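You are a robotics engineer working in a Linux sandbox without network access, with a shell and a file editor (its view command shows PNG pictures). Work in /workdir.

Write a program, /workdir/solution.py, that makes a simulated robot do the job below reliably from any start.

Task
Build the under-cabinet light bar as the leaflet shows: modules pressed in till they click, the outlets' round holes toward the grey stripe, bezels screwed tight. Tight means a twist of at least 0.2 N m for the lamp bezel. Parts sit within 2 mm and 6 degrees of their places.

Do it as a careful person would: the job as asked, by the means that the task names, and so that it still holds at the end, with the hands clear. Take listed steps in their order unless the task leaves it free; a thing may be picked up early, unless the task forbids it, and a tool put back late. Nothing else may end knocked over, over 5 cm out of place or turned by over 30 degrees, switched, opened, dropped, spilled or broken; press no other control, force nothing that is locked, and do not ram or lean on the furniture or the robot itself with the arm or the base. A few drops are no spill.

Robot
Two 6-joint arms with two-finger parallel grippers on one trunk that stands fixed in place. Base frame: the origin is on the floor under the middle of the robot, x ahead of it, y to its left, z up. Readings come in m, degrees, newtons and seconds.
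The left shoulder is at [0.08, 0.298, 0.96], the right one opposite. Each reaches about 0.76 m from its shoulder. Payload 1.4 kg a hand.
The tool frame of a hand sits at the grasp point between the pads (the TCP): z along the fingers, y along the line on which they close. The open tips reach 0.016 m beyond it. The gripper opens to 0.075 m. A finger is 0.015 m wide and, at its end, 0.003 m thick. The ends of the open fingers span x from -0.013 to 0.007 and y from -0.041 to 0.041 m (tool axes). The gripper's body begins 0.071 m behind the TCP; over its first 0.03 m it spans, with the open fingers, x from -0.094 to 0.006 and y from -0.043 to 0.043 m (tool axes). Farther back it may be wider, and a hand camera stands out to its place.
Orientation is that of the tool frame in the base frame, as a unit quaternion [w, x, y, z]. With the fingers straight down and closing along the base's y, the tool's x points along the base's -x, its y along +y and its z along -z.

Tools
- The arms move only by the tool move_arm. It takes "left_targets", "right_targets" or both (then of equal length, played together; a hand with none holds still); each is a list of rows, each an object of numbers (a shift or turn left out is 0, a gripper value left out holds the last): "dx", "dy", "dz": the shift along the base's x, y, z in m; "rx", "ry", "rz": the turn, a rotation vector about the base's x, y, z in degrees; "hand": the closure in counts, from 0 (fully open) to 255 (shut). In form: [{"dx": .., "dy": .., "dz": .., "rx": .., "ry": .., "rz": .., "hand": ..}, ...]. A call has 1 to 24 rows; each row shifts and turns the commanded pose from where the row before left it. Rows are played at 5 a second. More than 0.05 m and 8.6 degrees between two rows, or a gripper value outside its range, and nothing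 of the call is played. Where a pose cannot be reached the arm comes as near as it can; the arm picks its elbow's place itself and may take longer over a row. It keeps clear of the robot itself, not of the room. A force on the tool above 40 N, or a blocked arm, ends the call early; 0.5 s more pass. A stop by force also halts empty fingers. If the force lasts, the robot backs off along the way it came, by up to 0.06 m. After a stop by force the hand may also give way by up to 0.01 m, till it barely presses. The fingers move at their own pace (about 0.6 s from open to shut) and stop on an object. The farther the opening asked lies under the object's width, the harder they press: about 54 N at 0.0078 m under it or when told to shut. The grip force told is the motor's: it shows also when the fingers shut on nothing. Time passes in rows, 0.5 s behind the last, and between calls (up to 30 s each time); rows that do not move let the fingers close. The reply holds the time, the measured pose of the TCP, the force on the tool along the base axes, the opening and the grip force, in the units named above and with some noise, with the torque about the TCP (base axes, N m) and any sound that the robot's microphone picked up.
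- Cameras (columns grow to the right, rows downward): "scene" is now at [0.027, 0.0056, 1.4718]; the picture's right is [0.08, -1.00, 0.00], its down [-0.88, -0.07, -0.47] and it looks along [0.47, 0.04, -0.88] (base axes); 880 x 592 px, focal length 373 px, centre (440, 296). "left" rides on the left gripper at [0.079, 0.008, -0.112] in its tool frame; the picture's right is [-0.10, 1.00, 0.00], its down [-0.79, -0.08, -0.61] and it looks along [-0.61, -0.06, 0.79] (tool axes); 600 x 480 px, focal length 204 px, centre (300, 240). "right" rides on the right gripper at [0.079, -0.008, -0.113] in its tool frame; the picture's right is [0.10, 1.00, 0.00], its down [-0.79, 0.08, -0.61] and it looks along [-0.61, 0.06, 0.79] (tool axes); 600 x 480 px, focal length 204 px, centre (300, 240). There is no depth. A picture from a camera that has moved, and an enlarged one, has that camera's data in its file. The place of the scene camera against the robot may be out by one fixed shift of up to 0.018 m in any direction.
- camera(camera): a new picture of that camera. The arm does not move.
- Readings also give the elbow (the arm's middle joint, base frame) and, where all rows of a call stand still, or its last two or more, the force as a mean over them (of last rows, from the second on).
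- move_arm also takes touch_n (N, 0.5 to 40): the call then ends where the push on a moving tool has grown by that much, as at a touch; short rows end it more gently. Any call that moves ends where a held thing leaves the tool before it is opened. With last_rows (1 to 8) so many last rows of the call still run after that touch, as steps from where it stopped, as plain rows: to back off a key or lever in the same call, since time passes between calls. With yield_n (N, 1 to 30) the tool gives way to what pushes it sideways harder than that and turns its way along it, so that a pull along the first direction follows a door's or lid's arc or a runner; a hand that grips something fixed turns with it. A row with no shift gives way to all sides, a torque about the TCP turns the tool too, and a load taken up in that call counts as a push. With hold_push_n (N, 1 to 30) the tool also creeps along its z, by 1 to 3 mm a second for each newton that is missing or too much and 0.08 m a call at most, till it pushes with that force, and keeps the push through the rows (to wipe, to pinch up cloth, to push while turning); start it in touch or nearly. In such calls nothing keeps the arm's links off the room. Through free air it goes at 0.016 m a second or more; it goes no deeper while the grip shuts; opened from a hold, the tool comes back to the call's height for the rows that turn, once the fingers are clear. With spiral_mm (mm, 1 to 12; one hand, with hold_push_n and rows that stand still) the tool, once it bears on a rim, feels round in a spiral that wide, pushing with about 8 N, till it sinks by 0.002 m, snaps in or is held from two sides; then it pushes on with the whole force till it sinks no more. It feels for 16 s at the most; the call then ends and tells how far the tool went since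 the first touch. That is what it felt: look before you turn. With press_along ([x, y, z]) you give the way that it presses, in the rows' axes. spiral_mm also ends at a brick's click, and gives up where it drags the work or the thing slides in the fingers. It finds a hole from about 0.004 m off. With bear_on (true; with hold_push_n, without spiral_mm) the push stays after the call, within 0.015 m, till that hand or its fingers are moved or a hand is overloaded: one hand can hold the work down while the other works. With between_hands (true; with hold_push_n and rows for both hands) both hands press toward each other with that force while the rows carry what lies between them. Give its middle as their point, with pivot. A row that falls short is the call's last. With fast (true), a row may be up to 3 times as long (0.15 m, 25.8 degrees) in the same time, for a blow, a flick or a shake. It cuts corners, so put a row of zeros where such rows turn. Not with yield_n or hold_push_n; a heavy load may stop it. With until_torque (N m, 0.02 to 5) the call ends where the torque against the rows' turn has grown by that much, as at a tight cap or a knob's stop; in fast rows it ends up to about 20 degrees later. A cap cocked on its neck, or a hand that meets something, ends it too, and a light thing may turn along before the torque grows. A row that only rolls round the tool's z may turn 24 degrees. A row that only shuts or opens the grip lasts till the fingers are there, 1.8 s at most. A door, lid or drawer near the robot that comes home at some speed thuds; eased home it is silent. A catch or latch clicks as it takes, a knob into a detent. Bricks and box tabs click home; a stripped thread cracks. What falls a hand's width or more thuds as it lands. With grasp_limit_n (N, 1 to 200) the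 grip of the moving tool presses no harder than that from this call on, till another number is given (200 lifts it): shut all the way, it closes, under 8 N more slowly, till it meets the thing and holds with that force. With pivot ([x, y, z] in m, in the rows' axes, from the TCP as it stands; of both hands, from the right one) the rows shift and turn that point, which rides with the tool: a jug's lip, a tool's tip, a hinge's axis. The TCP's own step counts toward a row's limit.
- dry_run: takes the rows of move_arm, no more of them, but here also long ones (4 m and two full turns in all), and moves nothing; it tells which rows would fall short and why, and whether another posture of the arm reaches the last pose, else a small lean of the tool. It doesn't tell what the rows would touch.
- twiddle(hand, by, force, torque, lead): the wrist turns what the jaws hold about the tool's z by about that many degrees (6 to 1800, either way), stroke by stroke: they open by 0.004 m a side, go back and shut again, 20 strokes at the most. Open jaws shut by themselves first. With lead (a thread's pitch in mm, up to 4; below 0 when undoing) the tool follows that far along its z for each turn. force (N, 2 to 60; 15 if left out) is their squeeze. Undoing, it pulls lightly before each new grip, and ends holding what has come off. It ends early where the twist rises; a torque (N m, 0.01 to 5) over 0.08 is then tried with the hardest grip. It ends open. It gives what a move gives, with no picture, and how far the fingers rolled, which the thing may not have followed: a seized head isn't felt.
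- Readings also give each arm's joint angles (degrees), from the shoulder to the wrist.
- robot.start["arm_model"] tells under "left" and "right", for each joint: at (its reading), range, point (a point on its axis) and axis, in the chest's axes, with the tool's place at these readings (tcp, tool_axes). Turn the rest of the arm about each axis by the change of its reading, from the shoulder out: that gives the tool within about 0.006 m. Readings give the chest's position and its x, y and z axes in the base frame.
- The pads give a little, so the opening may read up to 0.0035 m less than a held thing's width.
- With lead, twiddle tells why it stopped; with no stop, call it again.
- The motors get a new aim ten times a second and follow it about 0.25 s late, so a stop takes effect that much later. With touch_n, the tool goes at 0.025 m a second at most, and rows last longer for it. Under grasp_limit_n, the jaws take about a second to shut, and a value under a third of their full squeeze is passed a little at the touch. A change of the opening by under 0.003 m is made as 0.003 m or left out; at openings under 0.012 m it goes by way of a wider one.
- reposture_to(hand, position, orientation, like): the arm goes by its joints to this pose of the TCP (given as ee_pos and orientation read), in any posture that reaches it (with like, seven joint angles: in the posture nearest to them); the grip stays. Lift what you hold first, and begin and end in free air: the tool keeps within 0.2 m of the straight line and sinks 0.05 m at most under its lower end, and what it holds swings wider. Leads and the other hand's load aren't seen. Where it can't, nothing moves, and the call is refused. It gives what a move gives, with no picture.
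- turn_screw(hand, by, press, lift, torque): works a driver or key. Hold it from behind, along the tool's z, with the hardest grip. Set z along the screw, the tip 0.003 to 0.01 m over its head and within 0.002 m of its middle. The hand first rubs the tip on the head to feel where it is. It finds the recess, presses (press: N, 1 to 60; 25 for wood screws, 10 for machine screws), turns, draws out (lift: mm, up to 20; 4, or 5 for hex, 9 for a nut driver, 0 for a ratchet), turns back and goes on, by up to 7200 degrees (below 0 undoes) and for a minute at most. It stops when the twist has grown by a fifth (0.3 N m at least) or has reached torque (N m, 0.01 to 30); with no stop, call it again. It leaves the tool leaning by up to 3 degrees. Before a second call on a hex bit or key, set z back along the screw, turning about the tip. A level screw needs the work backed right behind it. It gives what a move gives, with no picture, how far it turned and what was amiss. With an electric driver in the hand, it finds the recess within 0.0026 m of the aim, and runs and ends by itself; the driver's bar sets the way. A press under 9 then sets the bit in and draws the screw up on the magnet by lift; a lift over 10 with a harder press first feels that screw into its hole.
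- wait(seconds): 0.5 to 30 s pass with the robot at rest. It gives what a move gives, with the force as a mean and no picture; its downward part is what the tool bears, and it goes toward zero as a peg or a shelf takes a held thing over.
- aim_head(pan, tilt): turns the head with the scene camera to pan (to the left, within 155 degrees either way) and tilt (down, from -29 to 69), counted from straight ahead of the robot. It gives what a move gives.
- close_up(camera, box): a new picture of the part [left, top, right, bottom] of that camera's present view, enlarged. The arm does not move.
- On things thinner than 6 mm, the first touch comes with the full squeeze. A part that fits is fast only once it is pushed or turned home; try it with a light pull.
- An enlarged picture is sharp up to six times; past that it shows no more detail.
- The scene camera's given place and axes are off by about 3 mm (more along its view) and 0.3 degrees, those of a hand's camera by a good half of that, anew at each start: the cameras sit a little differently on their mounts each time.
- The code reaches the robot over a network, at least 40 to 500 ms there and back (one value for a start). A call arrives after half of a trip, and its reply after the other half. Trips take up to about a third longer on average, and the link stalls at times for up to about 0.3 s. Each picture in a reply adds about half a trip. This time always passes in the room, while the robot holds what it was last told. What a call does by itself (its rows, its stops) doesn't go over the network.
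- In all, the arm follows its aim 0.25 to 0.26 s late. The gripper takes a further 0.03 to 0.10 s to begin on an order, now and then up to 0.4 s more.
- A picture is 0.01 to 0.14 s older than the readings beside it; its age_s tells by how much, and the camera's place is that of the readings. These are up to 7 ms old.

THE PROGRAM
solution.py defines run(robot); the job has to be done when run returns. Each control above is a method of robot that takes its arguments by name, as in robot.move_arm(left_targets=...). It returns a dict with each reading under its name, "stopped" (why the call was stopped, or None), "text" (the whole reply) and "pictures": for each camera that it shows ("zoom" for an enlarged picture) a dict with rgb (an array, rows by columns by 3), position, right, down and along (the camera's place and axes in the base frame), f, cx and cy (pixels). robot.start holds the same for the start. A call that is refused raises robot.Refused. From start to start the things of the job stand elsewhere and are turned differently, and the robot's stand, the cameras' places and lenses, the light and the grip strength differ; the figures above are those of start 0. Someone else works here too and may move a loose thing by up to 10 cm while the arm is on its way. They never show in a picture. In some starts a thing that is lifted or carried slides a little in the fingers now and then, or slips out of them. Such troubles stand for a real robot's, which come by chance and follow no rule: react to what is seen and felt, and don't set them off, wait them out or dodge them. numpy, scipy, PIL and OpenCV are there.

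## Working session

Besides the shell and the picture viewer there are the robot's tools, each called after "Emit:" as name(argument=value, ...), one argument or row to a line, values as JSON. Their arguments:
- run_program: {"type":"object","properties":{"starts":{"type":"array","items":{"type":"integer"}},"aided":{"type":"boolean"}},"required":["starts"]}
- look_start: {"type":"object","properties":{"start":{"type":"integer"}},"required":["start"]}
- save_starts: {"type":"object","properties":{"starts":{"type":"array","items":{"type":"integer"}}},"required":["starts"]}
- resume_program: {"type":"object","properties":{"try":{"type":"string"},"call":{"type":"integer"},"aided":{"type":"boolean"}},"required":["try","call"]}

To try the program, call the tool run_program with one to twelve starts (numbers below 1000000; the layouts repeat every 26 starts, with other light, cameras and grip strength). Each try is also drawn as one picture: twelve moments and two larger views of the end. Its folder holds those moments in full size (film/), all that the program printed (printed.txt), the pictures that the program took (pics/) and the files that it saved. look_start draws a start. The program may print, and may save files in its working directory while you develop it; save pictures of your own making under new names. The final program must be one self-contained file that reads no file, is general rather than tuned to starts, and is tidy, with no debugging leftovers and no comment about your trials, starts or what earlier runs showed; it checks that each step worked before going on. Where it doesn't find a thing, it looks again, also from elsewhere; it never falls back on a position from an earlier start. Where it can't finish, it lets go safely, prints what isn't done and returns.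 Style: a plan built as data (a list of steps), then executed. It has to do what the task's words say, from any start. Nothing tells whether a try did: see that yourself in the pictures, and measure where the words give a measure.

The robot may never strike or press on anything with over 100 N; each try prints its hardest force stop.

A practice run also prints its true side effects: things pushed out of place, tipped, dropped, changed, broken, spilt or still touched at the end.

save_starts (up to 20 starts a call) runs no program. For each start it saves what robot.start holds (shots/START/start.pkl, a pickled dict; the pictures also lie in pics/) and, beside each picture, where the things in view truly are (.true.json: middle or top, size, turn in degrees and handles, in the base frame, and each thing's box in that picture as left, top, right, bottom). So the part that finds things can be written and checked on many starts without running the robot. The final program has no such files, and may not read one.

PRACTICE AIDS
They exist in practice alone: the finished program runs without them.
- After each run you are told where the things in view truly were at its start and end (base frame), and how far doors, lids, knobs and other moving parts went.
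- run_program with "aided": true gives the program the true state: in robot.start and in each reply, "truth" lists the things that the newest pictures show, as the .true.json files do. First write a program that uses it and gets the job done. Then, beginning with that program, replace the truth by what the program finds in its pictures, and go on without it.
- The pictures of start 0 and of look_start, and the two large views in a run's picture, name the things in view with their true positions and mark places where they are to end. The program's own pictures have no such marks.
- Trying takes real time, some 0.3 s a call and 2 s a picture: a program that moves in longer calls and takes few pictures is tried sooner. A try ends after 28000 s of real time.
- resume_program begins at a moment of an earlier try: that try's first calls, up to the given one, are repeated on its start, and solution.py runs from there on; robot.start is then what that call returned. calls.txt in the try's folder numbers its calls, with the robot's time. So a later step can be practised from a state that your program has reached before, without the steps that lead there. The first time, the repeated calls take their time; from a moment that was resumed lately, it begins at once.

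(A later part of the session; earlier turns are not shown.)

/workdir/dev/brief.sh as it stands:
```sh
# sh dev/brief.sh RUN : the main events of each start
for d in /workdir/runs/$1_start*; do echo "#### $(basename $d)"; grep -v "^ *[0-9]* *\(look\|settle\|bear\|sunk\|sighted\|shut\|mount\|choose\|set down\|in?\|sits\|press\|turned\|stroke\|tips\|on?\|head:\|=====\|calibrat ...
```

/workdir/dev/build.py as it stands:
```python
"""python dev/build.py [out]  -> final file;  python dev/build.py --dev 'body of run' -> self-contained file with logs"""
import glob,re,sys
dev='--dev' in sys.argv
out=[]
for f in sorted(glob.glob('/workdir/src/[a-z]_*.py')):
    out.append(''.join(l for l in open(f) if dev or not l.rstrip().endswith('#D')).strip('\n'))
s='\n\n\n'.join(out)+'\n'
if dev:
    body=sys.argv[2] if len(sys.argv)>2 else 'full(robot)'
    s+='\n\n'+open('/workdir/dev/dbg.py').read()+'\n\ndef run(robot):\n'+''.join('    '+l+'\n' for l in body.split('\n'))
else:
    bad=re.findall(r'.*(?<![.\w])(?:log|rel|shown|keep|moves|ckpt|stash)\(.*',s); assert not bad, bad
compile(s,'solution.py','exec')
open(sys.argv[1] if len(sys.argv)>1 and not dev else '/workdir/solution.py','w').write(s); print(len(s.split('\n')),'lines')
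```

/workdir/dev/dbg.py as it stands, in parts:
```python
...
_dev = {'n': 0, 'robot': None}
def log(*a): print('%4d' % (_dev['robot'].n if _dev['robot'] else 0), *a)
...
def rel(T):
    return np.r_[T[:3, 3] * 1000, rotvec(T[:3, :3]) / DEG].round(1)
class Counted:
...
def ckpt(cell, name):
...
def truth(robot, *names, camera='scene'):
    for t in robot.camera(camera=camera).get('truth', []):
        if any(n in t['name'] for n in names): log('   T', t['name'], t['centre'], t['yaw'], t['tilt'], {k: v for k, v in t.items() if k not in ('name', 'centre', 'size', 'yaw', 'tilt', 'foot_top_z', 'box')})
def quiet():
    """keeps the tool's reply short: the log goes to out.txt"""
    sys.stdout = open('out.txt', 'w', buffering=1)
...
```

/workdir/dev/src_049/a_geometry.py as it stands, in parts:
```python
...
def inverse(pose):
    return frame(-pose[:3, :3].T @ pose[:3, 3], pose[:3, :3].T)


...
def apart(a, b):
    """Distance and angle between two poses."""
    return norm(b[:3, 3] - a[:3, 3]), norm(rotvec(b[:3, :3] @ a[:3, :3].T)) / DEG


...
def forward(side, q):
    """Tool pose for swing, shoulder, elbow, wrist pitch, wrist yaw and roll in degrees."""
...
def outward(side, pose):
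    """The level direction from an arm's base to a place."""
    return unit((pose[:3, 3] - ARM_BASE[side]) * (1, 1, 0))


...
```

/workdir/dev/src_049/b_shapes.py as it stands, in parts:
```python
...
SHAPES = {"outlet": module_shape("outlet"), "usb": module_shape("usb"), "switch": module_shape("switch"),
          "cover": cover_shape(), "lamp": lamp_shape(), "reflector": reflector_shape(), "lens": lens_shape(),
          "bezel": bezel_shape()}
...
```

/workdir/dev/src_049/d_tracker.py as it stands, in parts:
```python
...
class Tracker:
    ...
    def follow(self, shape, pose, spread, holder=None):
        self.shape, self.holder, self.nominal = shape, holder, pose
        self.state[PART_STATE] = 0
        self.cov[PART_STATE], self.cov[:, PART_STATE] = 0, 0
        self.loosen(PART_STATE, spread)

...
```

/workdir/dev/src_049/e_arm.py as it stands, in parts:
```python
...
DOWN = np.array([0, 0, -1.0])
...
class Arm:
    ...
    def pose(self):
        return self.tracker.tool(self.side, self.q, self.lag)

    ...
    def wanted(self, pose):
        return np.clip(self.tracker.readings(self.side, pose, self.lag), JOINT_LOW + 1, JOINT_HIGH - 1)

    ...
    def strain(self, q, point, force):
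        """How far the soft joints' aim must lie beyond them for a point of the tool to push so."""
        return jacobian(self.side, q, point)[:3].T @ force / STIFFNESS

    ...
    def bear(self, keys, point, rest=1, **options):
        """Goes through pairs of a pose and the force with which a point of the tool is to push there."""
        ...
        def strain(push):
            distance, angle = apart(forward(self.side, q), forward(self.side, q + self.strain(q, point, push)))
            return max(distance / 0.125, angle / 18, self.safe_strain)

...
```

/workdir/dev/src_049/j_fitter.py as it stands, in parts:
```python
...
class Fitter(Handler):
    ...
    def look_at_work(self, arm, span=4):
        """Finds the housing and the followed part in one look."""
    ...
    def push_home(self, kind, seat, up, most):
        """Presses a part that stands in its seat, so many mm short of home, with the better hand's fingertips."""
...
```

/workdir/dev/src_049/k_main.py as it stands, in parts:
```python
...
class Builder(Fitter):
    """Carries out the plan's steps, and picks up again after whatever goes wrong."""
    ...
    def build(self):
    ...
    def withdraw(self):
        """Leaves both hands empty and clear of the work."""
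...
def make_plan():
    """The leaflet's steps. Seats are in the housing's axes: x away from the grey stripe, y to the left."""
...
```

```bash
cd /workdir; sh dev/brief.sh 049 200 | cut -c1-190 | head -230
```

```text
#### 049_start24
  30 survey 18 cover(416,-309)? cover(358,257) outlet(340,-225) outlet(679,-329) usb(573,-364) switch(653,-260) lamp(677,276) lamp(580,246) lamp(431,-57) reflector(423,-176) reflector(383,11
  42   lead [ 1.  -0.2 -0. ] [0.]
left end cover: done
  85   lead [ 1.   0.1 -0. ] [0.]
right end cover: done
 136   lead [ 0.7 -0.7  0. ] [0.  1.6]
first outlet: done
 209   lead [ 0.7 -0.7  0. ] [0.7 2.1]
second outlet: done
 251   lead [0.7 0.7 0. ] [0.4 1.6]
USB module: done
 290   lead [0.7 0.7 0. ] [0.5 2. ]
switch: done
 346   lead [ 0.9 -0.3 -0. ] [0.]
left lamp: done
 386   lead [ 0.8 -0.6 -0. ] [0.3]
middle lamp: done
 430   lead [ 1.   0.2 -0. ] [0.1]
right lamp: done
 471   lead [ 0.9 -0.3 -0. ] [0.]
left reflector: done
 508   lead [ 0.9  0.5 -0. ] [0.]
middle reflector: done
 543   lead [ 1.   0.2 -0. ] [0.]
right reflector: done
 597   line up 41.40417058738852 -60.59582941261148 9
 606   pinched 38.3
 612   pinched 38.5
left lens: done
 651   line up 84.60487246060185 -17.39512753939814 21
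 663   pinched 38.2
 667   pinched 38.2
middle lens: done
 704   line up 102.2411190657165 0.24111906571649833 3
 715   pinched 38.3
 721   pinched 38.3
right lens: done
left bezel: done
middle bezel: done
right bezel: done
1049 FINISHED
0:40@30 1:102@65 2:177@117 3:254@166 4:368@234 5:435@277 6:482@312 7:575@374 8:631@415 9:694@457 10:746@494 11:800@531 12:840@562 13:931@616 14:1015@671 15:1094@725 16:1322@833 17:1527@940 1
#### 049_start25
  30 survey 19 cover(633,304) cover(594,-322) outlet(698,-130) outlet(420,-273) usb(354,-292) switch(503,-262) lamp(504,334) lamp(362,57) lamp(480,229) reflector(448,-49) reflector(341,169) 
  30 far bezel [703.7  39.1] 1006.0017165713343 [156, 164]
  41   sweep [734.7  88.4 770.8 -27.6 -45.9 110.8] [-53.  -28.1  -0. ]
  46   swept from [-1.9  0.3  0. ]
  51   swept to [ -2.5 -12.5   2.9  -1.5   0.7   1.2] [5.8, -1.8, -2.1]
  74 survey 19 cover(350,-71) cover(594,-320) outlet(698,-128) outlet(420,-271) usb(355,-291) switch(503,-261) lamp(480,229) lamp(364,57) lamp(505,334) reflector(449,-48) reflector(395,291) 
  87   lead [ 1.  -0.1 -0. ] [0.1]
left end cover: done
 127   lead [ 1.   0.2 -0. ] [0.]
right end cover: done
 186   lead [ 0.7 -0.7  0. ] [0.3 1.5]
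first outlet: done
 273   lead [ 0.7 -0.7  0. ] [1.5 3. ]
second outlet: done
 312   lead [0.7 0.7 0. ] [0.6 1.6]
USB module: done
 349   lead [0.7 0.7 0. ] [1.7 3. ]
 369   lead [0.7 0.7 0. ] [1.9 3. ]
 385   lead [0.7 0.7 0. ] [1004.9 1006. ]
 399   lead [0.7 0.7 0. ] [1.5 3. ]
 414   far 0.77 0.76 jump 0.0
 419   far 0.74 0.74 jump 0.0
switch: done
 424 gather bezel [686.1 147.3] 1.24366681722585 6.035972206684371
 452 gather bezel [666.8  21.4] 1.5254756673071768 18.974048622571747
 462   examine bezel [666.8  21.4   0. ] 0.00 0.85 110.9
 462   examine bezel [665.3  22.9 180. ] 0.78 0.85 112.4
 462   examine bezel on its side [671.2  26.   28. ] 0.42 0.30 -5.8
 462   examine bezel upside down [663.3  21.9 180. ] 0.47 0.40 12.9
 464 gather bezel [665.   22.6] 1.5091478777878105 18.319676752218662
 499   lead [ 1.  -0.2 -0. ] [0.]
left lamp: done
 534   lead [ 0.9 -0.5 -0. ] [0.3]
middle lamp: done
 579   lead [ 1.   0.3 -0. ] [0.]
right lamp: done
 620   lead [ 1.  -0.2 -0. ] [0.]
left reflector: done
 655   lead [ 0.9 -0.5 -0. ] [0.]
middle reflector: done
 693   lead [ 1.   0.3 -0. ] [0.1]
right reflector: done
left lens: the lens isn't where it was
 733 survey 7 lens(412,-142) lens(747,-252) lens(371,107)! bezel(462,-222) bezel(338,-197) bezel(739,292)
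 739   examine lens [371.4 107.9   0. ] 0.00 0.84 67.9
 739   examine lens [371.4 108.4 180. ] 0.84 0.83 66.6
 739   examine lens on its side [ 358.9   89.9 -110.5] 0.58 0.36 4.0
 739   examine lens upside down [372.9 110.4 180. ] 0.71 0.69 57.1
 776   line up 36.227516691842254 -65.77248330815775 24
 786   pinched 38.5
 789   pinched 38.5
 793   far 0.76 0.76 jump 0.0
left lens: done
 814   far 0.60 0.59 jump 0.2
middle lens: the middle reflector needs another look
 835 survey 6 lens(450,-34) lens(747,-252) bezel(338,-197) bezel(462,-223) bezel(739,292)
middle reflector: done
 874   line up 73.8036428531967 -10.196357146803294 42
 883   pinched 38.4
 889   pinched 38.4
middle lens: done
 943   line up 70.02254236316513 -31.977457636834874 21
 956   pinched 38.4
 960   pinched 38.2
right lens: done
1077   far 0.77 0.77 jump 0.0
left bezel: done
1106   far 0.77 0.78 jump 0.0
middle bezel: done
right bezel: done
1338 FINISHED
0:34@30 1:178@111 2:228@149 3:313@212 4:432@298 5:484@337 6:578@424 7:737@522 8:780@560 9:842@606 10:887@643 11:928@678 12:974@713 t1:990@721 13:1092@793 t2:1121@815 13:1167@842 14:1237@893 
#### 049_start73
  30 survey 19 cover(782,-271)? cover(373,63) outlet(361,-198) outlet(436,-43) usb(696,-281) switch(558,-256) lamp(542,291) lamp(507,216) lamp(776,263) reflector(465,-120) reflector(459,39) 
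  30 far lamp [776.9 263.6] 10.583968916468283 [228, 112]
  41   sweep [792.7 307.8 754.1 -26.3 -47.5 114.7] [-33.9 -21.3  -0. ]
  47   swept from [-2.1 -2.6 -0. ]
  51   swept to [ 1.2  5.6 -2.9  0.  -0.2 -0.2] [8.1, -1.4, -4.3]
  74 survey 19 cover(781,-270)? cover(343,-74) outlet(361,-198) outlet(436,-43) usb(695,-281) switch(559,-256) lamp(543,291) lamp(508,216) lamp(736,238)! reflector(466,-120) reflector(460,39
  74 far lens [729.8 100.7] 1005.511803167306 [44, 2]
  85   sweep [763.9 131.8 749.5 -34.4 -36.5  88.1] [-29.9  -1.8  -0. ]
  91   swept from [-0.1 -1.7 -0. ]
  94   swept to [ 0.1  0.8 -1.4 -0.5 -0.1 -0.1] [8.2, -1.8, -4.2]
 116 survey 19 cover(782,-270)? cover(347,-72) outlet(361,-198) outlet(436,-43) usb(696,-281) switch(559,-256) lamp(543,291) lamp(508,216) lamp(736,238)! reflector(466,-120) reflector(460,39
 116 far bezel [743.6 -76.6] 1013.0000205955163 [36, 118]
 128   sweep [ 771.1 -127.9  770.8  -41.   -22.8   55. ] [-42.4  26.4   0. ]
 134   swept from [ 2.4 -0.8  0. ]
 137   swept to [ 1.2 -8.4  1.8 -1.5 -0.3 -0.9] [9.6, 2.0, -2.8]
 159 survey 19 cover(379,82)? cover(783,-270)? outlet(363,-198) outlet(438,-43) usb(697,-280) switch(560,-255) lamp(508,216) lamp(544,291) lamp(736,238)! reflector(468,-120) reflector(461,39
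 159 far bezel [716.2 -56.3] 1013.0000262102722 [6, 2]
 179   sweep [ 741.3 -108.9  770.8  -41.4  -21.7   52.4] [-16.5  11.4   0. ]
 184   swept from [ 0.1 -1.3  0. ]
 189   swept to [ 0.1 -2.3  0.1 -0.5 -0.1 -0.4] [7.5, 1.9, -3.2]
 211 survey 19 cover(381,86)? cover(783,-270)? outlet(363,-198) outlet(438,-43) usb(697,-281) switch(561,-256) lamp(544,291) lamp(508,216) lamp(737,238)! reflector(468,-120) reflector(461,39
 211 far bezel [749.1   8.7] 1013.0005408754001 [8, 14]
left end cover: the cover isn't where it was
 226 survey 19 cover(783,-270)? cover(346,163)! outlet(363,-198) outlet(438,-43) usb(697,-281) switch(561,-256) lamp(544,291) lamp(508,215) lamp(737,238)! reflector(468,-120) reflector(483,1
 226 far bezel [749.1   8.6] 1013.0005423348562 [8, 14]
 233   examine cover [346.8 163.8   8.2] 0.00 0.71 126.0
 233   examine cover [ 348.8  165.8 -172.5] 0.70 0.71 85.0
 233   examine cover on end [366. 145. 159.] 0.25 0.22 -44.1
 233   examine cover on its other end [366.9 147.3 165. ] 0.31 0.39 17.2
 233   examine cover on its back [373.6 162.8   7.5] 0.34 0.33 -2.9
 233   examine cover on its face [373.1 157.4   7.5] 0.43 0.37 8.4
 233   examine cover upside down [ 325.   162.6 -172.5] 0.45 0.52 71.5
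 250   lead [ 1.  -0.1 -0. ] [0.]
left end cover: done
 283 far bezel [749.1   8.6] 1013.0005618743013 [8, 14]
 301   LEAN 6 6.711015664118597
 320   examine cover [ 342.9   93.1 -130.4] 0.00 0.77 145.1
 320   examine cover [346.4  87.6  52.5] 0.66 0.78 100.4
 320   examine cover on end [ 342.5  115.4 -116.5] 0.34 0.36 7.5
 320   examine cover on its other end [343.7 119.4  66. ] 0.26 0.32 -2.6
 320   examine cover on its back [337.9 121.4 153.5] 0.36 0.38 19.9
 320   examine cover on its face [379.4 100.5 -26.5] 0.42 0.42 29.6
 320   examine cover upside down [360.5 106.7  52.5] 0.44 0.51 65.9
 337   lead [ 1.   0.2 -0. ] [0.2]
right end cover: done
 373   lead [ 0.7 -0.7  0. ] [0.  1.5]
first outlet: done
 443   lead [ 0.7 -0.7  0. ] [1. 2.]
second outlet: done
 486   lead [ 0.7 -0.7  0. ] [5.1 2.3]
 507   far 0.77 0.77 jump 0.0
 509   ** stopped in row 4 (right hand): the arm was blocked; the commanded pose is now the measured one
 509   BLOCKED 12 [  0.5   0.3 -12. ] 0.93
 511   ** stopped in row 4 (right hand): the arm was blocked; the commanded pose is now the measured one
 511   BLOCKED 12 [  1.6   0.8 -12. ] 0.7905
 527   ** stopped in row 4 (right hand): the arm was blocked (hand on something outside); the commanded pose is now the measured one
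 527   BLOCKED 12 [  2.9   1.3 -12. ] 0.671925
USB module: the usb hasn't clicked
 541 survey 13 switch(560,-256) lamp(544,291) lamp(508,215) lamp(736,237)! reflector(466,-120) reflector(460,39) reflector(483,121) lens(482,-210) lens(483,-306) lens(703,96) bezel(705,-49) 
 562   ** stopped in row 4 (right hand): the arm was blocked (hand on something outside); the commanded pose is now the measured one
 562   BLOCKED 12 [  4.1   1.9 -12. ] 0.6
USB module: the usb hasn't clicked
 576 survey 13 switch(560,-256) lamp(544,291) lamp(508,216) lamp(737,237)! reflector(466,-120) reflector(483,121) reflector(460,39) lens(482,-210) lens(483,-306) lens(703,96) bezel(705,-49) 
 597   ** stopped in row 4 (right hand): the arm was blocked (hand on something outside); the commanded pose is now the measured one
 597   BLOCKED 16 [  6.5   3.  -16. ] 0.6
USB module: the usb hasn't clicked
 611 survey 13 switch(560,-256) lamp(544,291) lamp(508,216) lamp(737,237)! reflector(466,-120) reflector(483,121) reflector(460,39) lens(482,-210) lens(483,-306) lens(703,96) bezel(705,-49) 
 631   ** stopped in row 4 (right hand): the arm was blocked (hand on something outside); the commanded pose is now the measured one
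 631   BLOCKED 12 [  4.1   1.9 -12. ] 0.6
USB module: the usb hasn't clicked
 645 survey 13 switch(560,-256) lamp(544,291) lamp(508,216) lamp(737,237)! reflector(466,-120) reflector(460,39) reflector(483,121) lens(483,-306) lens(481,-210) lens(704,96) bezel(705,-49) 
 674   ** stopped in row 4 (right hand): the arm was blocked (hand on something outside); the commanded pose is now the measured one
 674   BLOCKED 16 [  6.5   3.  -16. ] 0.6
USB module: the usb hasn't clicked
 688 survey 13 switch(560,-256) lamp(544,291) lamp(508,216) lamp(737,237)! reflector(466,-120) reflector(460,39) reflector(483,121) lens(483,-306) lens(481,-210) lens(703,96) bezel(705,-49) 
 709   ** stopped in row 4 (right hand): the arm was blocked (hand on something outside); the commanded pose is now the measured one
 709   BLOCKED 16 [  6.5   3.  -16. ] 0.6
USB module: the usb hasn't clicked
 723 survey 13 switch(560,-256) lamp(544,291) lamp(508,216) lamp(737,237)! reflector(466,-120) reflector(483,121) reflector(460,39) lens(483,-306) lens(481,-210) lens(704,96) bezel(705,-49) 
 743   ** stopped in row 4 (right hand): the arm was blocked (hand on something outside); the commanded pose is now the measured one
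 743   BLOCKED 12 [  4.1   1.9 -12. ] 0.6
USB module: the usb hasn't clicked
 757 survey 13 switch(560,-256) lamp(544,291) lamp(508,216) lamp(737,237)! reflector(466,-120) reflector(483,121) reflector(460,39) lens(481,-210) lens(483,-306) lens(703,96) bezel(705,-49) 
 777   ** stopped in row 4 (right hand): the arm was blocked (hand on something outside); the commanded pose is now the measured one
 777   BLOCKED 12 [  4.1   1.9 -12. ] 0.6
USB module: the usb hasn't clicked
 791 survey 13 switch(560,-256) lamp(544,291) lamp(508,216) lamp(737,237)! reflector(466,-120) reflector(483,121) reflector(460,39) lens(481,-210) lens(483,-306) lens(703,96) bezel(705,-49) 
 819   ** stopped in row 4 (right hand): the arm was blocked (hand on something outside); the commanded pose is now the measured one
 819   BLOCKED 12 [  4.1   1.9 -12. ] 0.6
USB module: the usb hasn't clicked
 833 survey 13 switch(560,-256) lamp(508,216) lamp(544,291) lamp(737,236)! reflector(466,-120) reflector(483,121) reflector(460,39) lens(481,-210) lens(483,-306) lens(704,96) bezel(705,-49) 
 854   ** stopped in row 4 (right hand): the arm was blocked (hand on something outside); the commanded pose is now the measured one
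 854   BLOCKED 12 [  4.1   1.9 -12. ] 0.6
USB module: the usb hasn't clicked
 868 survey 13 switch(559,-256) lamp(545,291) lamp(508,216) lamp(737,236)! reflector(466,-120) reflector(483,121) reflector(460,39) lens(481,-210) lens(483,-306) lens(703,96) bezel(705,-49) 
 890   ** stopped in row 4 (right hand): the arm was blocked (hand on something outside); the commanded pose is now the measured one
 890   BLOCKED 16 [  6.5   3.  -16. ] 0.6
USB module: the usb hasn't clicked
 904 survey 13 switch(559,-256) lamp(545,291) lamp(508,216) lamp(737,236)! reflector(466,-120) reflector(483,121) reflector(460,39) lens(481,-210) lens(483,-306) lens(703,96) bezel(705,-50) 
 925   ** stopped in row 4 (right hand): the arm was blocked (hand on something outside); the commanded pose is now the measured one
 925   BLOCKED 12 [  4.1   1.9 -12. ] 0.6
USB module: the usb hasn't clicked
 939 survey 13 switch(559,-256) lamp(545,291) lamp(508,216) lamp(737,236)! reflector(466,-120) reflector(483,121) reflector(460,39) lens(481,-210) lens(483,-306) lens(703,96) bezel(705,-50) 
 960   ** stopped in row 4 (right hand): the arm was blocked (hand on something outside); the commanded pose is now the measured one
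 960   BLOCKED 16 [  6.5   3.  -16. ] 0.6
USB module: the usb hasn't clicked
 974 survey 13 switch(559,-256) lamp(545,291) lamp(509,216) lamp(737,236)! reflector(466,-120) reflector(483,121) reflector(460,39) lens(481,-210) lens(483,-306) lens(703,96) bezel(705,-50) 
 994   ** stopped in row 4 (right hand): the arm was blocked (hand on something outside); the commanded pose is now the measured one
 994   BLOCKED 12 [  4.1   1.9 -12. ] 0.6
USB module: the usb hasn't clicked
1001 GAVE UP
0:41@30 t1:426@215 1:546@283 2:691@357 3:762@399 4:881@469 t2:976@528 t3:1035@563 t4:1094@598 t5:1152@632 t6:1223@675 t7:1282@710 t8:1340@744 t9:1398@778 t10:1469@820 t11:1530@855 t12:1590@8
#### 049_start87
```

View /workdir/runs/049_start73/film.png

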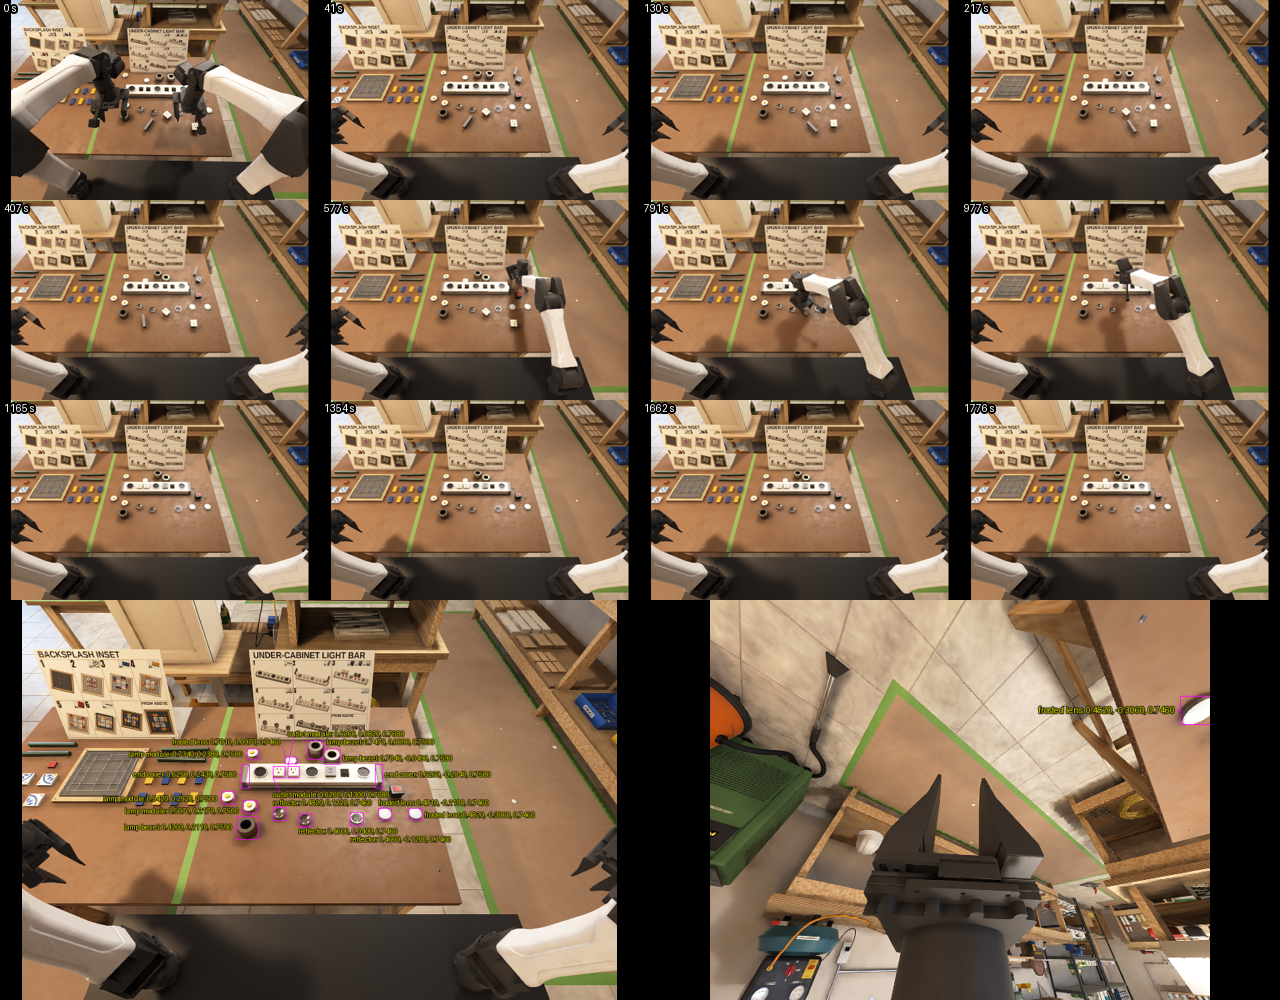

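```bash
cd /workdir; ls runs/049_start73 | head -40; sed -n '505,512p;525,528p;594,598p' runs/049_start73/calls.txt | cut -c1-900; awk '$1>=486 && $1<=600' runs/049_start73/out.txt | cut -c1-170 | grep -v "look\|stray\|survey" | head -80; sed -n 1,171p src/a_geometry.py
```

```text
calls.txt
ck_0.pkl
ck_1.pkl
ck_2.pkl
ck_3.pkl
ck_4.pkl
ck_t1.pkl
ck_t10.pkl
ck_t11.pkl
ck_t12.pkl
ck_t13.pkl
ck_t14.pkl
ck_t15.pkl
ck_t2.pkl
ck_t3.pkl
ck_t4.pkl
ck_t5.pkl
ck_t6.pkl
ck_t7.pkl
ck_t8.pkl
ck_t9.pkl
exam_0233.pkl
exam_0320.pkl
film
film.png
fits
moves.pkl
out.txt
pics
printed.txt
solution.py
505 944.5 s move_arm
506 944.7 s camera
507 945.1 s close_up
508 948.0 s move_arm
509 950.1 s move_arm
510 951.8 s move_arm
511 953.9 s move_arm
512 955.0 s move_arm
525 970.1 s move_arm
526 971.6 s move_arm
527 973.7 s move_arm
528 975.7 s move_arm
594 1086.6 s move_arm
595 1088.1 s move_arm
596 1089.7 s move_arm
597 1091.7 s move_arm
598 1093.7 s move_arm
 486   mount cost 17.6 of 22.6 held [-1.3  0.7  0.8 -1.8  0.4 -1. ]
 486   lead [ 0.7 -0.7  0. ] [5.1 2.3]
 494   bear [-5.2  1.7 19.8  4.8  5.4  0.1] [ 0.  0. -3.]
 495   bear [-2.2 -2.  19.4  4.9  5.3 -0.2] [ 1.4 -0.8 -3. ]
 496   bear [-0.6 -1.  18.6  5.   5.3 -0.3] [ 2.3 -0.4 -3. ]
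 497   bear [-0.4 -1.5 12.6  1.   1.4 -0.7] [ 1.2 -0.2 -3. ]
 498   sunk [ 1.2  0.6 10.9 -0.6 -0.9 -0.5] 0.0
 499   sunk [ 1.1  0.6 10.1 -0.6 -0.8 -0.5] 0.0
 500   sunk [ 0.8  1.   9.6 -0.6 -0.7 -0.6] 0.0
 503   in? [-0.8 -0.3 10.9 -1.1 -0.7  1. ]
 504   sunk [ 0.9  1.1  0.2 -0.2 -0.3  0.4] 2.5
 507   far 0.77 0.77 jump 0.0
 507   in? [-0.6  0.1  1.6 -0.5  0.1  0.7]
 508   press 8 [ 0.  0. -8.] [-0.6, 0.3, 9.5] [-0.1 -1.5  1. ] 0
 509   ** stopped in row 4 (right hand): the arm was blocked; the commanded pose is now the measured one
 509   BLOCKED 12 [  0.5   0.3 -12. ] 0.93
 510   press 8 [ 0.  0. -8.] [-7.4, -4.0, 11.1] [-0.2  0.1  0.1] 0
 511   ** stopped in row 4 (right hand): the arm was blocked; the commanded pose is now the measured one
 511   BLOCKED 12 [  1.6   0.8 -12. ] 0.7905
 516   sits [-0.8  0.1  1.2  0.1 -0.2  0.3]
 520   settle [-1.4  1.5 14.2]
 521   settle [2.8 2.8 9.2]
 522   settle [1.3 1.8 1.6]
 525   tips on [180  45] [ 2.2 -0.   4.5]
 526   press 8 [ 0.  0. -8.] [-2.3, -1.1, 9.7] [ 3.4 -0.1  3.4] 0
 527   ** stopped in row 4 (right hand): the arm was blocked (hand on something outside); the commanded pose is now the measured one
 527   BLOCKED 12 [  2.9   1.3 -12. ] 0.671925
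 528 CKPT t2 t=976
 541 head: bar 0.83 0.83 [627.2  19.3  -0. ] [627.2  19.3  -0. ]
 541 ===== USB module
 548   sits [-0.7 -0.3  0.9 -0.1 -0.1  0.2]
 550   sits [-0.4 -0.2  1.1  0.  -0.2  0.2]
 555   settle [ 9.4 -0.3 23.8]
 556   settle [3.4 0.1 4.1]
 557   settle [ 1.9 -1.1 -0.4]
 560   tips on [180  45] [3.8 0.1 5.5]
 561   press 8 [ 0.3  0.1 -8. ] [-5.6, -2.0, 9.1] [6.7 1.1 3.7] 0
 562   ** stopped in row 4 (right hand): the arm was blocked (hand on something outside); the commanded pose is now the measured one
 562   BLOCKED 12 [  4.1   1.9 -12. ] 0.6
 563 CKPT t3 t=1035
 576 head: bar 0.83 0.83 [627.2  19.2  -0.1] [627.2  19.2  -0.1]
 576 ===== USB module
 583   sits [-0.8 -0.3  0.9 -0.  -0.1  0.1]
 585   sits [-0.4 -0.2  1.1  0.1 -0.2  0.1]
 590   settle [ 6.4 -1.8 13.9]
 591   settle [2.1 0.  2.7]
 594   tips on [180  45] [2.7 0.6 3.9]
 595   press 8 [ 0.3  0.1 -8. ] [-4.5, -2.9, 9.0] [4.1 0.9 2.8] 0
 596   press 12 [  4.1   1.9 -12. ] [-5.7, -2.7, 10.8] [13.9  6.9  1.7] 0
 597   ** stopped in row 4 (right hand): the arm was blocked (hand on something outside); the commanded pose is now the measured one
 597   BLOCKED 16 [  6.5   3.  -16. ] 0.6
 598 CKPT t4 t=1094
"""Builds the under-cabinet light bar with two arms and three cameras."""
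import collections
import copy
import functools
import itertools
import math
import re

import cv2
import numpy as np
from scipy import ndimage
from scipy.spatial import ConvexHull
from scipy.spatial.transform import Rotation

MM = 0.001
DEG = math.pi / 180
TABLE_Z = 0.74
BAR_Z = 0.773
SIDES = ("left", "right")


# ---------------------------------------------------------------- poses

def turn(axis, angle):
    """Rotation by an angle in degrees about x (0), y (1) or z (2)."""
    c, s = math.cos(angle * DEG), math.sin(angle * DEG)
    if axis == 0:
        return np.array([[1, 0, 0], [0, c, -s], [0, s, c]])
    if axis == 1:
        return np.array([[c, 0, s], [0, 1, 0], [-s, 0, c]])
    return np.array([[c, -s, 0], [s, c, 0], [0, 0, 1]])


def rot(vector):
    x, y, z = vector
    angle = math.sqrt(x * x + y * y + z * z) + 1e-30
    k = np.array([[0, -z, y], [z, 0, -x], [-y, x, 0]]) / angle
    return np.eye(3) + math.sin(angle) * k + (1 - math.cos(angle)) * k @ k


def rotvec(matrix):
    v = 0.5 * np.array([matrix[2, 1] - matrix[1, 2], matrix[0, 2] - matrix[2, 0], matrix[1, 0] - matrix[0, 1]])
    sine, cosine = math.sqrt(v @ v), (np.trace(matrix) - 1) / 2
    if cosine < -0.9:
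        return Rotation.from_matrix(matrix).as_rotvec()
    return v * math.atan2(sine, cosine) / (sine + 1e-30)


def frame(position=(0, 0, 0), rotation=None):
    pose = np.eye(4)
    pose[:3, 3] = position
    if rotation is not None:
        pose[:3, :3] = rotation
    return pose


def upright(x, y, z, yaw=0.0):
    return frame((x, y, z), turn(2, yaw))


def inverse(pose):
    return frame(-pose[:3, :3].T @ pose[:3, 3], pose[:3, :3].T)


def shifted(pose, shift):
    return frame(pose[:3, 3] + shift, pose[:3, :3])


def raised(pose, height):
    return shifted(pose, (0, 0, height))


def apply(pose, points):
    return np.asarray(points) @ pose[:3, :3].T + pose[:3, 3]


def yaw_of(pose):
    return math.atan2(pose[1, 0] - pose[0, 1], pose[0, 0] + pose[1, 1]) / DEG


def heading_of(direction):
    return math.atan2(direction[1], direction[0]) / DEG


def lean_of(pose):
    return math.acos(min(1.0, max(-1.0, pose[2, 2]))) / DEG


def wrap(angle, period=360):
    return (angle + period / 2) % period - period / 2


def apart(a, b):
    """Distance and angle between two poses."""
    return norm(b[:3, 3] - a[:3, 3]), norm(rotvec(b[:3, :3] @ a[:3, :3].T)) / DEG


def norm(vector):
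    return float(np.linalg.norm(vector))


def unit(vectors):
    return vectors / (np.linalg.norm(vectors, axis=-1, keepdims=True) + 1e-12)


def attitude(heading, tilt, bank=0.0):
    """Fingers down, leaning toward the heading by tilt; bank lifts one end of the closing line."""
    return turn(2, heading) @ turn(0, bank) @ turn(1, -tilt) @ np.diag([-1.0, 1.0, -1.0])


# ---------------------------------------------------------------- kinematics

ARM_BASE = {"left": np.array([0.06, 0.3, 0.96]), "right": np.array([0.06, -0.3, 0.96])}
SHOULDER, UPPER_ARM, FOREARM, WRIST = 0.02, 0.264, 0.2522, 0.074
HAND = np.array([0.044, 0.0, 0.1663])
JOINT_LOW = np.array([-120, -80, 0, -72, -86, -116])
JOINT_HIGH = np.array([120, 114, 155, 99, 86, 116])


def forward(side, q):
    """Tool pose for swing, shoulder, elbow, wrist pitch, wrist yaw and roll in degrees."""
    a, b, c = q[1] * DEG, (q[1] + q[2]) * DEG, (q[1] + q[2] + q[3]) * DEG
    out = SHOULDER + UPPER_ARM * math.sin(a) + FOREARM * math.sin(b) + WRIST * math.sin(c)
    up = UPPER_ARM * math.cos(a) + FOREARM * math.cos(b) + WRIST * math.cos(c)
    swing = turn(2, q[0])
    rotation = swing @ turn(1, c / DEG) @ turn(0, q[4]) @ turn(2, q[5])
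    return frame(ARM_BASE[side] + swing @ (out, 0, up) + rotation @ HAND, rotation)


def solve(side, rotations, positions, bend=0.0):
    """Joint angles and spare reach for one or many tool poses; the elbow keeps at least this bend."""
    w = positions - rotations @ HAND - ARM_BASE[side]
    swing = np.arctan2(w[..., 1], w[..., 0])
    cs, sn = np.cos(swing)[..., None], np.sin(swing)[..., None]
    ahead = cs * rotations[..., 0, :] + sn * rotations[..., 1, :]
    across = cs * rotations[..., 1, :] - sn * rotations[..., 0, :]
    pitch = np.arctan2(ahead[..., 2], rotations[..., 2, 2]) % (2 * np.pi)
    out = np.hypot(w[..., 0], w[..., 1]) - SHOULDER - WRIST * np.sin(pitch)
    up = w[..., 2] - WRIST * np.cos(pitch)
    span = np.hypot(out, up)
    cosine = (span ** 2 - UPPER_ARM ** 2 - FOREARM ** 2) / (2 * UPPER_ARM * FOREARM)
    elbow = np.arccos(np.clip(cosine, -1, math.cos(bend * DEG)))
    shoulder = np.arctan2(out, up) - np.arctan2(FOREARM * np.sin(elbow), UPPER_ARM + FOREARM * np.cos(elbow))
    q = np.stack([swing, shoulder, elbow, pitch - shoulder - elbow, np.arcsin(np.clip(-across[..., 2], -1, 1)),
                  np.arctan2(across[..., 0], across[..., 1])], -1)
    return q / DEG, UPPER_ARM + FOREARM - span


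def joints(side, pose, bend=0.0):
    return solve(side, pose[:3, :3], pose[:3, 3], bend)[0]


def stretch(q):
    """The direction from the shoulder to the wrist, for one or many sets of joint angles."""
    swing, slope = q[..., 0] * DEG, (q[..., 1] + q[..., 2] / 2) * DEG
    return np.stack([np.cos(swing) * np.sin(slope), np.sin(swing) * np.sin(slope), np.cos(slope)], -1)


def outward(side, pose):
    """The level direction from an arm's base to a place."""
    return unit((pose[:3, 3] - ARM_BASE[side]) * (1, 1, 0))


def jacobian(side, q, point):
    """Shift of a point of the tool (m) and the tool's turn, for a radian of each joint."""
    pose = forward(side, q)
    columns = []
    for nudge in 0.01 * np.eye(6):
        moved = forward(side, q + nudge)
        columns.append(np.r_[apply(moved, point) - apply(pose, point), rotvec(moved[:3, :3] @ pose[:3, :3].T)])
    return np.array(columns).T / (0.01 * DEG)
```

```bash
cd /workdir; sh dev/brief.sh 049 200 | cut -c1-190 | sed -n '/049_start87/,$p' | grep -v " lead "; cat dev/dbg.py | head -70
```

```text
#### 049_start87
  30 survey 18 cover(384,-37)? cover(316,162) outlet(678,-70) outlet(689,-154) usb(462,-138) switch(565,-269) lamp(430,310) lamp(324,429) lamp(558,369) reflector(396,-152) reflector(389,140)
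left end cover: done
right end cover: done
first outlet: done
second outlet: done
USB module: done
 317   far 0.73 0.74 jump 0.0
 326   far 0.77 0.78 jump 0.1
switch: done
 326 gather bezel [669.9  34.9] 1.0925597405311185 7.670510070337039
 355 gather bezel [674.  220.4] 0.000621508841378079 2.872313511161112
 365   ** stopped in row 5 (left hand): the held thing left the tool; the commanded pose is now the measured one
left lamp: the left arm was stopped: stopped in row 5 (left hand): the held thing left the tool; the commanded pose is now the measured one
 366 LOST bezel [669.  220.7 754.    0.3   1.2   0. ]
 377 survey 12 lamp(431,311) lamp(325,429) lamp(559,370) reflector(396,-151) reflector(390,141) reflector(397,246) lens(429,36) lens(489,-200) lens(656,-243) bezel(305,13) bezel(710,354) bez
 377 gather bezel [667.  221.4] 0.02264870925592852 2.767265241625547
 382   examine bezel [667.  221.4   0. ] 0.00 0.85 132.7
 382   examine bezel [665.  221.4 180. ] 0.71 0.85 132.7
 382   examine bezel on its side [680.  219.3  -7.5] 0.34 0.23 -22.6
 382   examine bezel upside down [663.  220.9 180. ] 0.45 0.38 9.3
 384 gather bezel [665.1 221.5] 0.0226614195274597 2.6124780755757557
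 423   far 0.77 0.78 jump 0.0
 434   far 0.75 0.75 jump 0.1
left lamp: done
 472   far 0.71 0.71 jump 0.0
 477   far 0.73 0.73 jump 0.0
 490   far 0.77 0.77 jump 0.0
 501   far 0.76 0.77 jump 0.0
middle lamp: done
 553   far 0.78 0.78 jump 0.0
right lamp: done
left reflector: done
middle reflector: done
right reflector: done
 699   line up 53.62182548743135 -48.37817451256865 12
 708   pinched 38.4
 711   pinched 38.4
 715   far 0.77 0.77 jump 0.0
left lens: done
 745   line up 23.77290560823048 -78.22709439176953 27
 755   pinched 38.2
 759   pinched 38.2
middle lens: done
 796   line up 69.50078337354687 -26.49921662645313 30
 805   pinched 38.4
 808   pinched 38.4
right lens: done
left bezel: done
 932   ** stopped in row 5 (left hand): the held thing left the tool; the commanded pose is now the measured one
middle bezel: the left arm was stopped: stopped in row 5 (left hand): the held thing left the tool; the commanded pose is now the measured one
 933 LOST bezel [467.3 -31.7 795.7   0.1   1.3 -49.8]
 945 survey 2 bezel(708,354) bezel(442,-38)!
middle bezel: done
1062   examine bezel [442.7 -38.1   0. ] 0.00 0.91 148.5
1062   examine bezel [443.7 -38.6 180. ] 0.81 0.91 148.5
1062   examine bezel on its side [ 425.9  -46.2 -159.5] 0.33 0.25 -21.9
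1062   examine bezel upside down [442.2 -39.6 180. ] 0.55 0.35 3.4
right bezel: done
1180 FINISHED
0:40@30 1:104@66 2:169@110 3:266@171 4:386@241 5:460@291 6:510@326 t1:585@365 7:712@443 8:795@501 9:890@561 10:942@596 11:991@632 12:1042@667 13:1118@715 14:1194@763 15:1270@812 16:1484@919 
"""development helpers, exec'd after the sources"""
import pickle, os, time, glob, sys, traceback
np.set_printoptions(suppress=True, linewidth=250, precision=1)
_dev = {'n': 0, 'robot': None}
def log(*a): print('%4d' % (_dev['robot'].n if _dev['robot'] else 0), *a)
def overlay(tr, picture, whats, up=1.5):
    im = cv2.resize(picture.rgb[:, :, ::-1], None, fx=up, fy=up, interpolation=cv2.INTER_CUBIC)
    for what in whats:
        e = tr.edges(picture, what)
        for u, v in picture.project(e[:, :3]) * up - 0.5:
            cv2.circle(im, (int(u * 16), int(v * 16)), 14, (255, 0, 255) if what == 'part' else (0, 160, 0), -1, cv2.LINE_AA, 4)
    return im
def _name(tag):
    os.makedirs('fits', exist_ok=True); return 'fits/%04d_%s.jpg' % (_dev['robot'].n, tag)
def keep(rgb, tag): cv2.imwrite(_name(tag), rgb[:, :, ::-1], [1, 85])
def shown(tr, pictures, share, housing, wide):
    cv2.imwrite(_name('look'), np.hstack([overlay(tr, p, ['bar', 'part'] if wide else ['part'], 720 / p.size[1]) for p in pictures]), [1, 85])
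    log('  look %.2f' % share, tr.state[PART_STATE], *(['bar %.2f' % housing, tr.state[BAR_STATE]] if wide else []))
def rel(T):
    return np.r_[T[:3, 3] * 1000, rotvec(T[:3, :3]) / DEG].round(1)
class Counted:
    def __init__(self, robot, n=0): self.__dict__.update(robot=robot, n=n, time=0); _dev['robot'] = self
    def __getattr__(self, k):
        v = getattr(self.robot, k)
        if not callable(v) or k == 'Refused': return v
        def call(**a):
            self.__dict__['n'] += 1
            r = v(**a); self.__dict__['time'] = r.get('time_s', self.time)
            for l in r['text'].split('\n'):
                if k == 'move_arm' and not l.startswith(('left_', 'right_', 'left joints', 'right joints', 'chest', 'head', 'time_s', 'truth', 'stops so far')): log('  **', l[:260])
            return r
        return call
def ckpt(cell, name):
    r = cell.robot
    for a in cell.arms.values(): a.reply = {k: v for k, v in a.reply.items() if k != 'pictures'}
    state = dict(n=r.n, start=r.start, tracker=dict(cell.tracker.__dict__), arms={s: {k: v for k, v in a.__dict__.items() if k not in ('robot', 'tracker')} for s, a in cell.arms.items()},
                 cell={k: v for k, v in cell.__dict__.items() if k not in ('robot', 'tracker', 'arms', 'arm', 'plan', 'step', 'setbacks') and not callable(v)}, side=cell.arm.side, step=cell.step.name)
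    class P(pickle.Pickler):
        def persistent_id(self, o):
            if isinstance(o, Shape):
                for k, s in SHAPES.items():
                    if s is o: return ('shape', k)
            if type(o).__name__ in ('Part', 'Shape', 'Picture'): return ('obj', type(o).__name__, id(o), {k: None if k == '_field' else v for k, v in o.__dict__.items()})
    with open('ck_%s.pkl' % name, 'wb') as f: P(f).dump(state)
    log('CKPT', name, 't=%.0f' % r.time)
    if name == _dev.get('last'): raise SystemExit
def restore(robot, path, Cell=None):
    memo = {}
    class U(pickle.Unpickler):
        def persistent_load(self, p):
            if p[0] == 'shape': return SHAPES[p[1]]
            if p[2] not in memo: memo[p[2]] = object.__new__(globals()[p[1]]); memo[p[2]].__dict__.update(p[3])
            return memo[p[2]]
    state = U(open(path, 'rb')).load()
    r = Counted(robot, state['n']); r.__dict__['start'] = state['start']
    cell = Builder(r, make_plan()); cell.__dict__.update(state['cell']); cell.tracker.__dict__.update(state['tracker'])
    for s, a in cell.arms.items(): a.__dict__.update(state['arms'][s])
    t = cell.tracker; k = len(Tracker().state) - len(t.state); t.state, t.cov = np.pad(t.state, (0, k)), np.pad(t.cov, (0, k))
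    cell.arm = cell.arms[state.get('side', 'left')]
    if 'step' in state: cell.step = next(s for s in cell.plan if s.name == state['step'])
    else:
        k = 18 - sum(cell.needed.values()); cell.done = {s.name for s in cell.plan[:k]}; cell.informed = cell.calibrated = True; cell.take_stock()
    return cell
def truth(robot, *names, camera='scene'):
    for t in robot.camera(camera=camera).get('truth', []):
        if any(n in t['name'] for n in names): log('   T', t['name'], t['centre'], t['yaw'], t['tilt'], {k: v for k, v in t.items() if k not in ('name', 'centre', 'size', 'yaw', 'tilt', 'foot_top_z', 'box')})
def quiet():
    """keeps the tool's reply short: the log goes to out.txt"""
    sys.stdout = open('out.txt', 'w', buffering=1)
def moves(arm, before, path, rest):
```

```bash
cd /workdir
cat > /tmp/body.py <<'EOF'
quiet()
start = int(os.getcwd().split('start')[-1])
c = Builder(Counted(robot), make_plan())
c.gather = lambda: None
names = ['second outlet'] if start == 62 else ['USB module']
by = {s.name: s for s in c.plan}
c.open_steps = lambda: [s for s in [by[n] for n in names] + [s for s in c.plan if s.name not in names] if s.name not in c.done]
_dev['last'] = len(names)
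hold = {21: 2, 47: 1, 73: 2, 62: 3}[start]
slant = {21: 0.15, 47: 0.3, 73: 0.3, 62: 0.15}[start]
def state(arm, pose):
    d, a = apart(arm.pose() if False else forward(arm.side, arm.q), forward(arm.side, arm.aim))
    return 'lead %.0f mm %.1f deg' % (d * 1000, a), arm.aim - arm.q, 'q', arm.q, 'F', arm.reply[arm.side + '_ft_force'], rel(inverse(pose) @ arm.pose()), 'clicks', c.clicks
def nominal(arm, pose, point, push):
    q = arm.wanted(pose)
    d, a = apart(forward(arm.side, q), forward(arm.side, q + arm.strain(q, point, push)))
    return 'nominal %.0f mm %.1f deg' % (d * 1000, a)
def pulses(arm, pose, point, slant, forces):
    away = outward(arm.side, pose)
    for f in forces:
        arm.lag[:] = 0
        push = f * (DOWN + slant * away)
        ok = arm.bear([(pose, 5 * DOWN)] + [(pose, push)] * (1 + hold) + [(pose, 5 * DOWN)], point, 2, may_stop=True)
        log('PULSE', f, slant, ok, nominal(arm, pose, point, push), *state(arm, pose))
def static(arm, pose, point, slant, forces):
    away = outward(arm.side, pose)
    arm.lag[:] = 0
    for f in forces:
        push = f * (DOWN + slant * away)
        ok = arm.bear([(pose, push)], point, 3, may_stop=True)
        log('STATIC', f, slant, ok, nominal(arm, pose, point, push), *state(arm, pose))
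        if not ok:
            return
    arm.bear([(pose, share * push) for share in (0.6, 0.3, 0)], point, 2)
def held_test(arm, pose, point, most=0):
    ckpt(c, 'held')
    pulses(arm, pose, point, slant, (12, 15, 18, 21, 24, 27))
    static(arm, pose, point, 0, range(7, 24, 1))
    static(arm, pose, point, 0.55, range(10, 29, 2))
    arm.clicks = 1
def tips_test(arm, pose, point, most=0):
    pulses(arm, pose, point, 0.1, (12, 16, 20, 24))
    arm.bear([(pose, 0 * DOWN)], point, 2)
c.press = held_test
try:
    try:
        c.build()
    except SystemExit:
        pass
    step = by[names[0]]
    c.press = tips_test
    c.tracker.follow(SHAPES[step.kind], step.seat, np.ones(6), 'bar')
    c.push_home(step.kind, step.seat, 0, 0)
    c.look_at_work(c.arm)
    truth(c.robot, 'charger', 'outlet')
    c.withdraw()
except BaseException:
    print(traceback.format_exc())
EOF
python dev/build.py --dev "$(cat /tmp/body.py)"
```

```text
3002 lines
```

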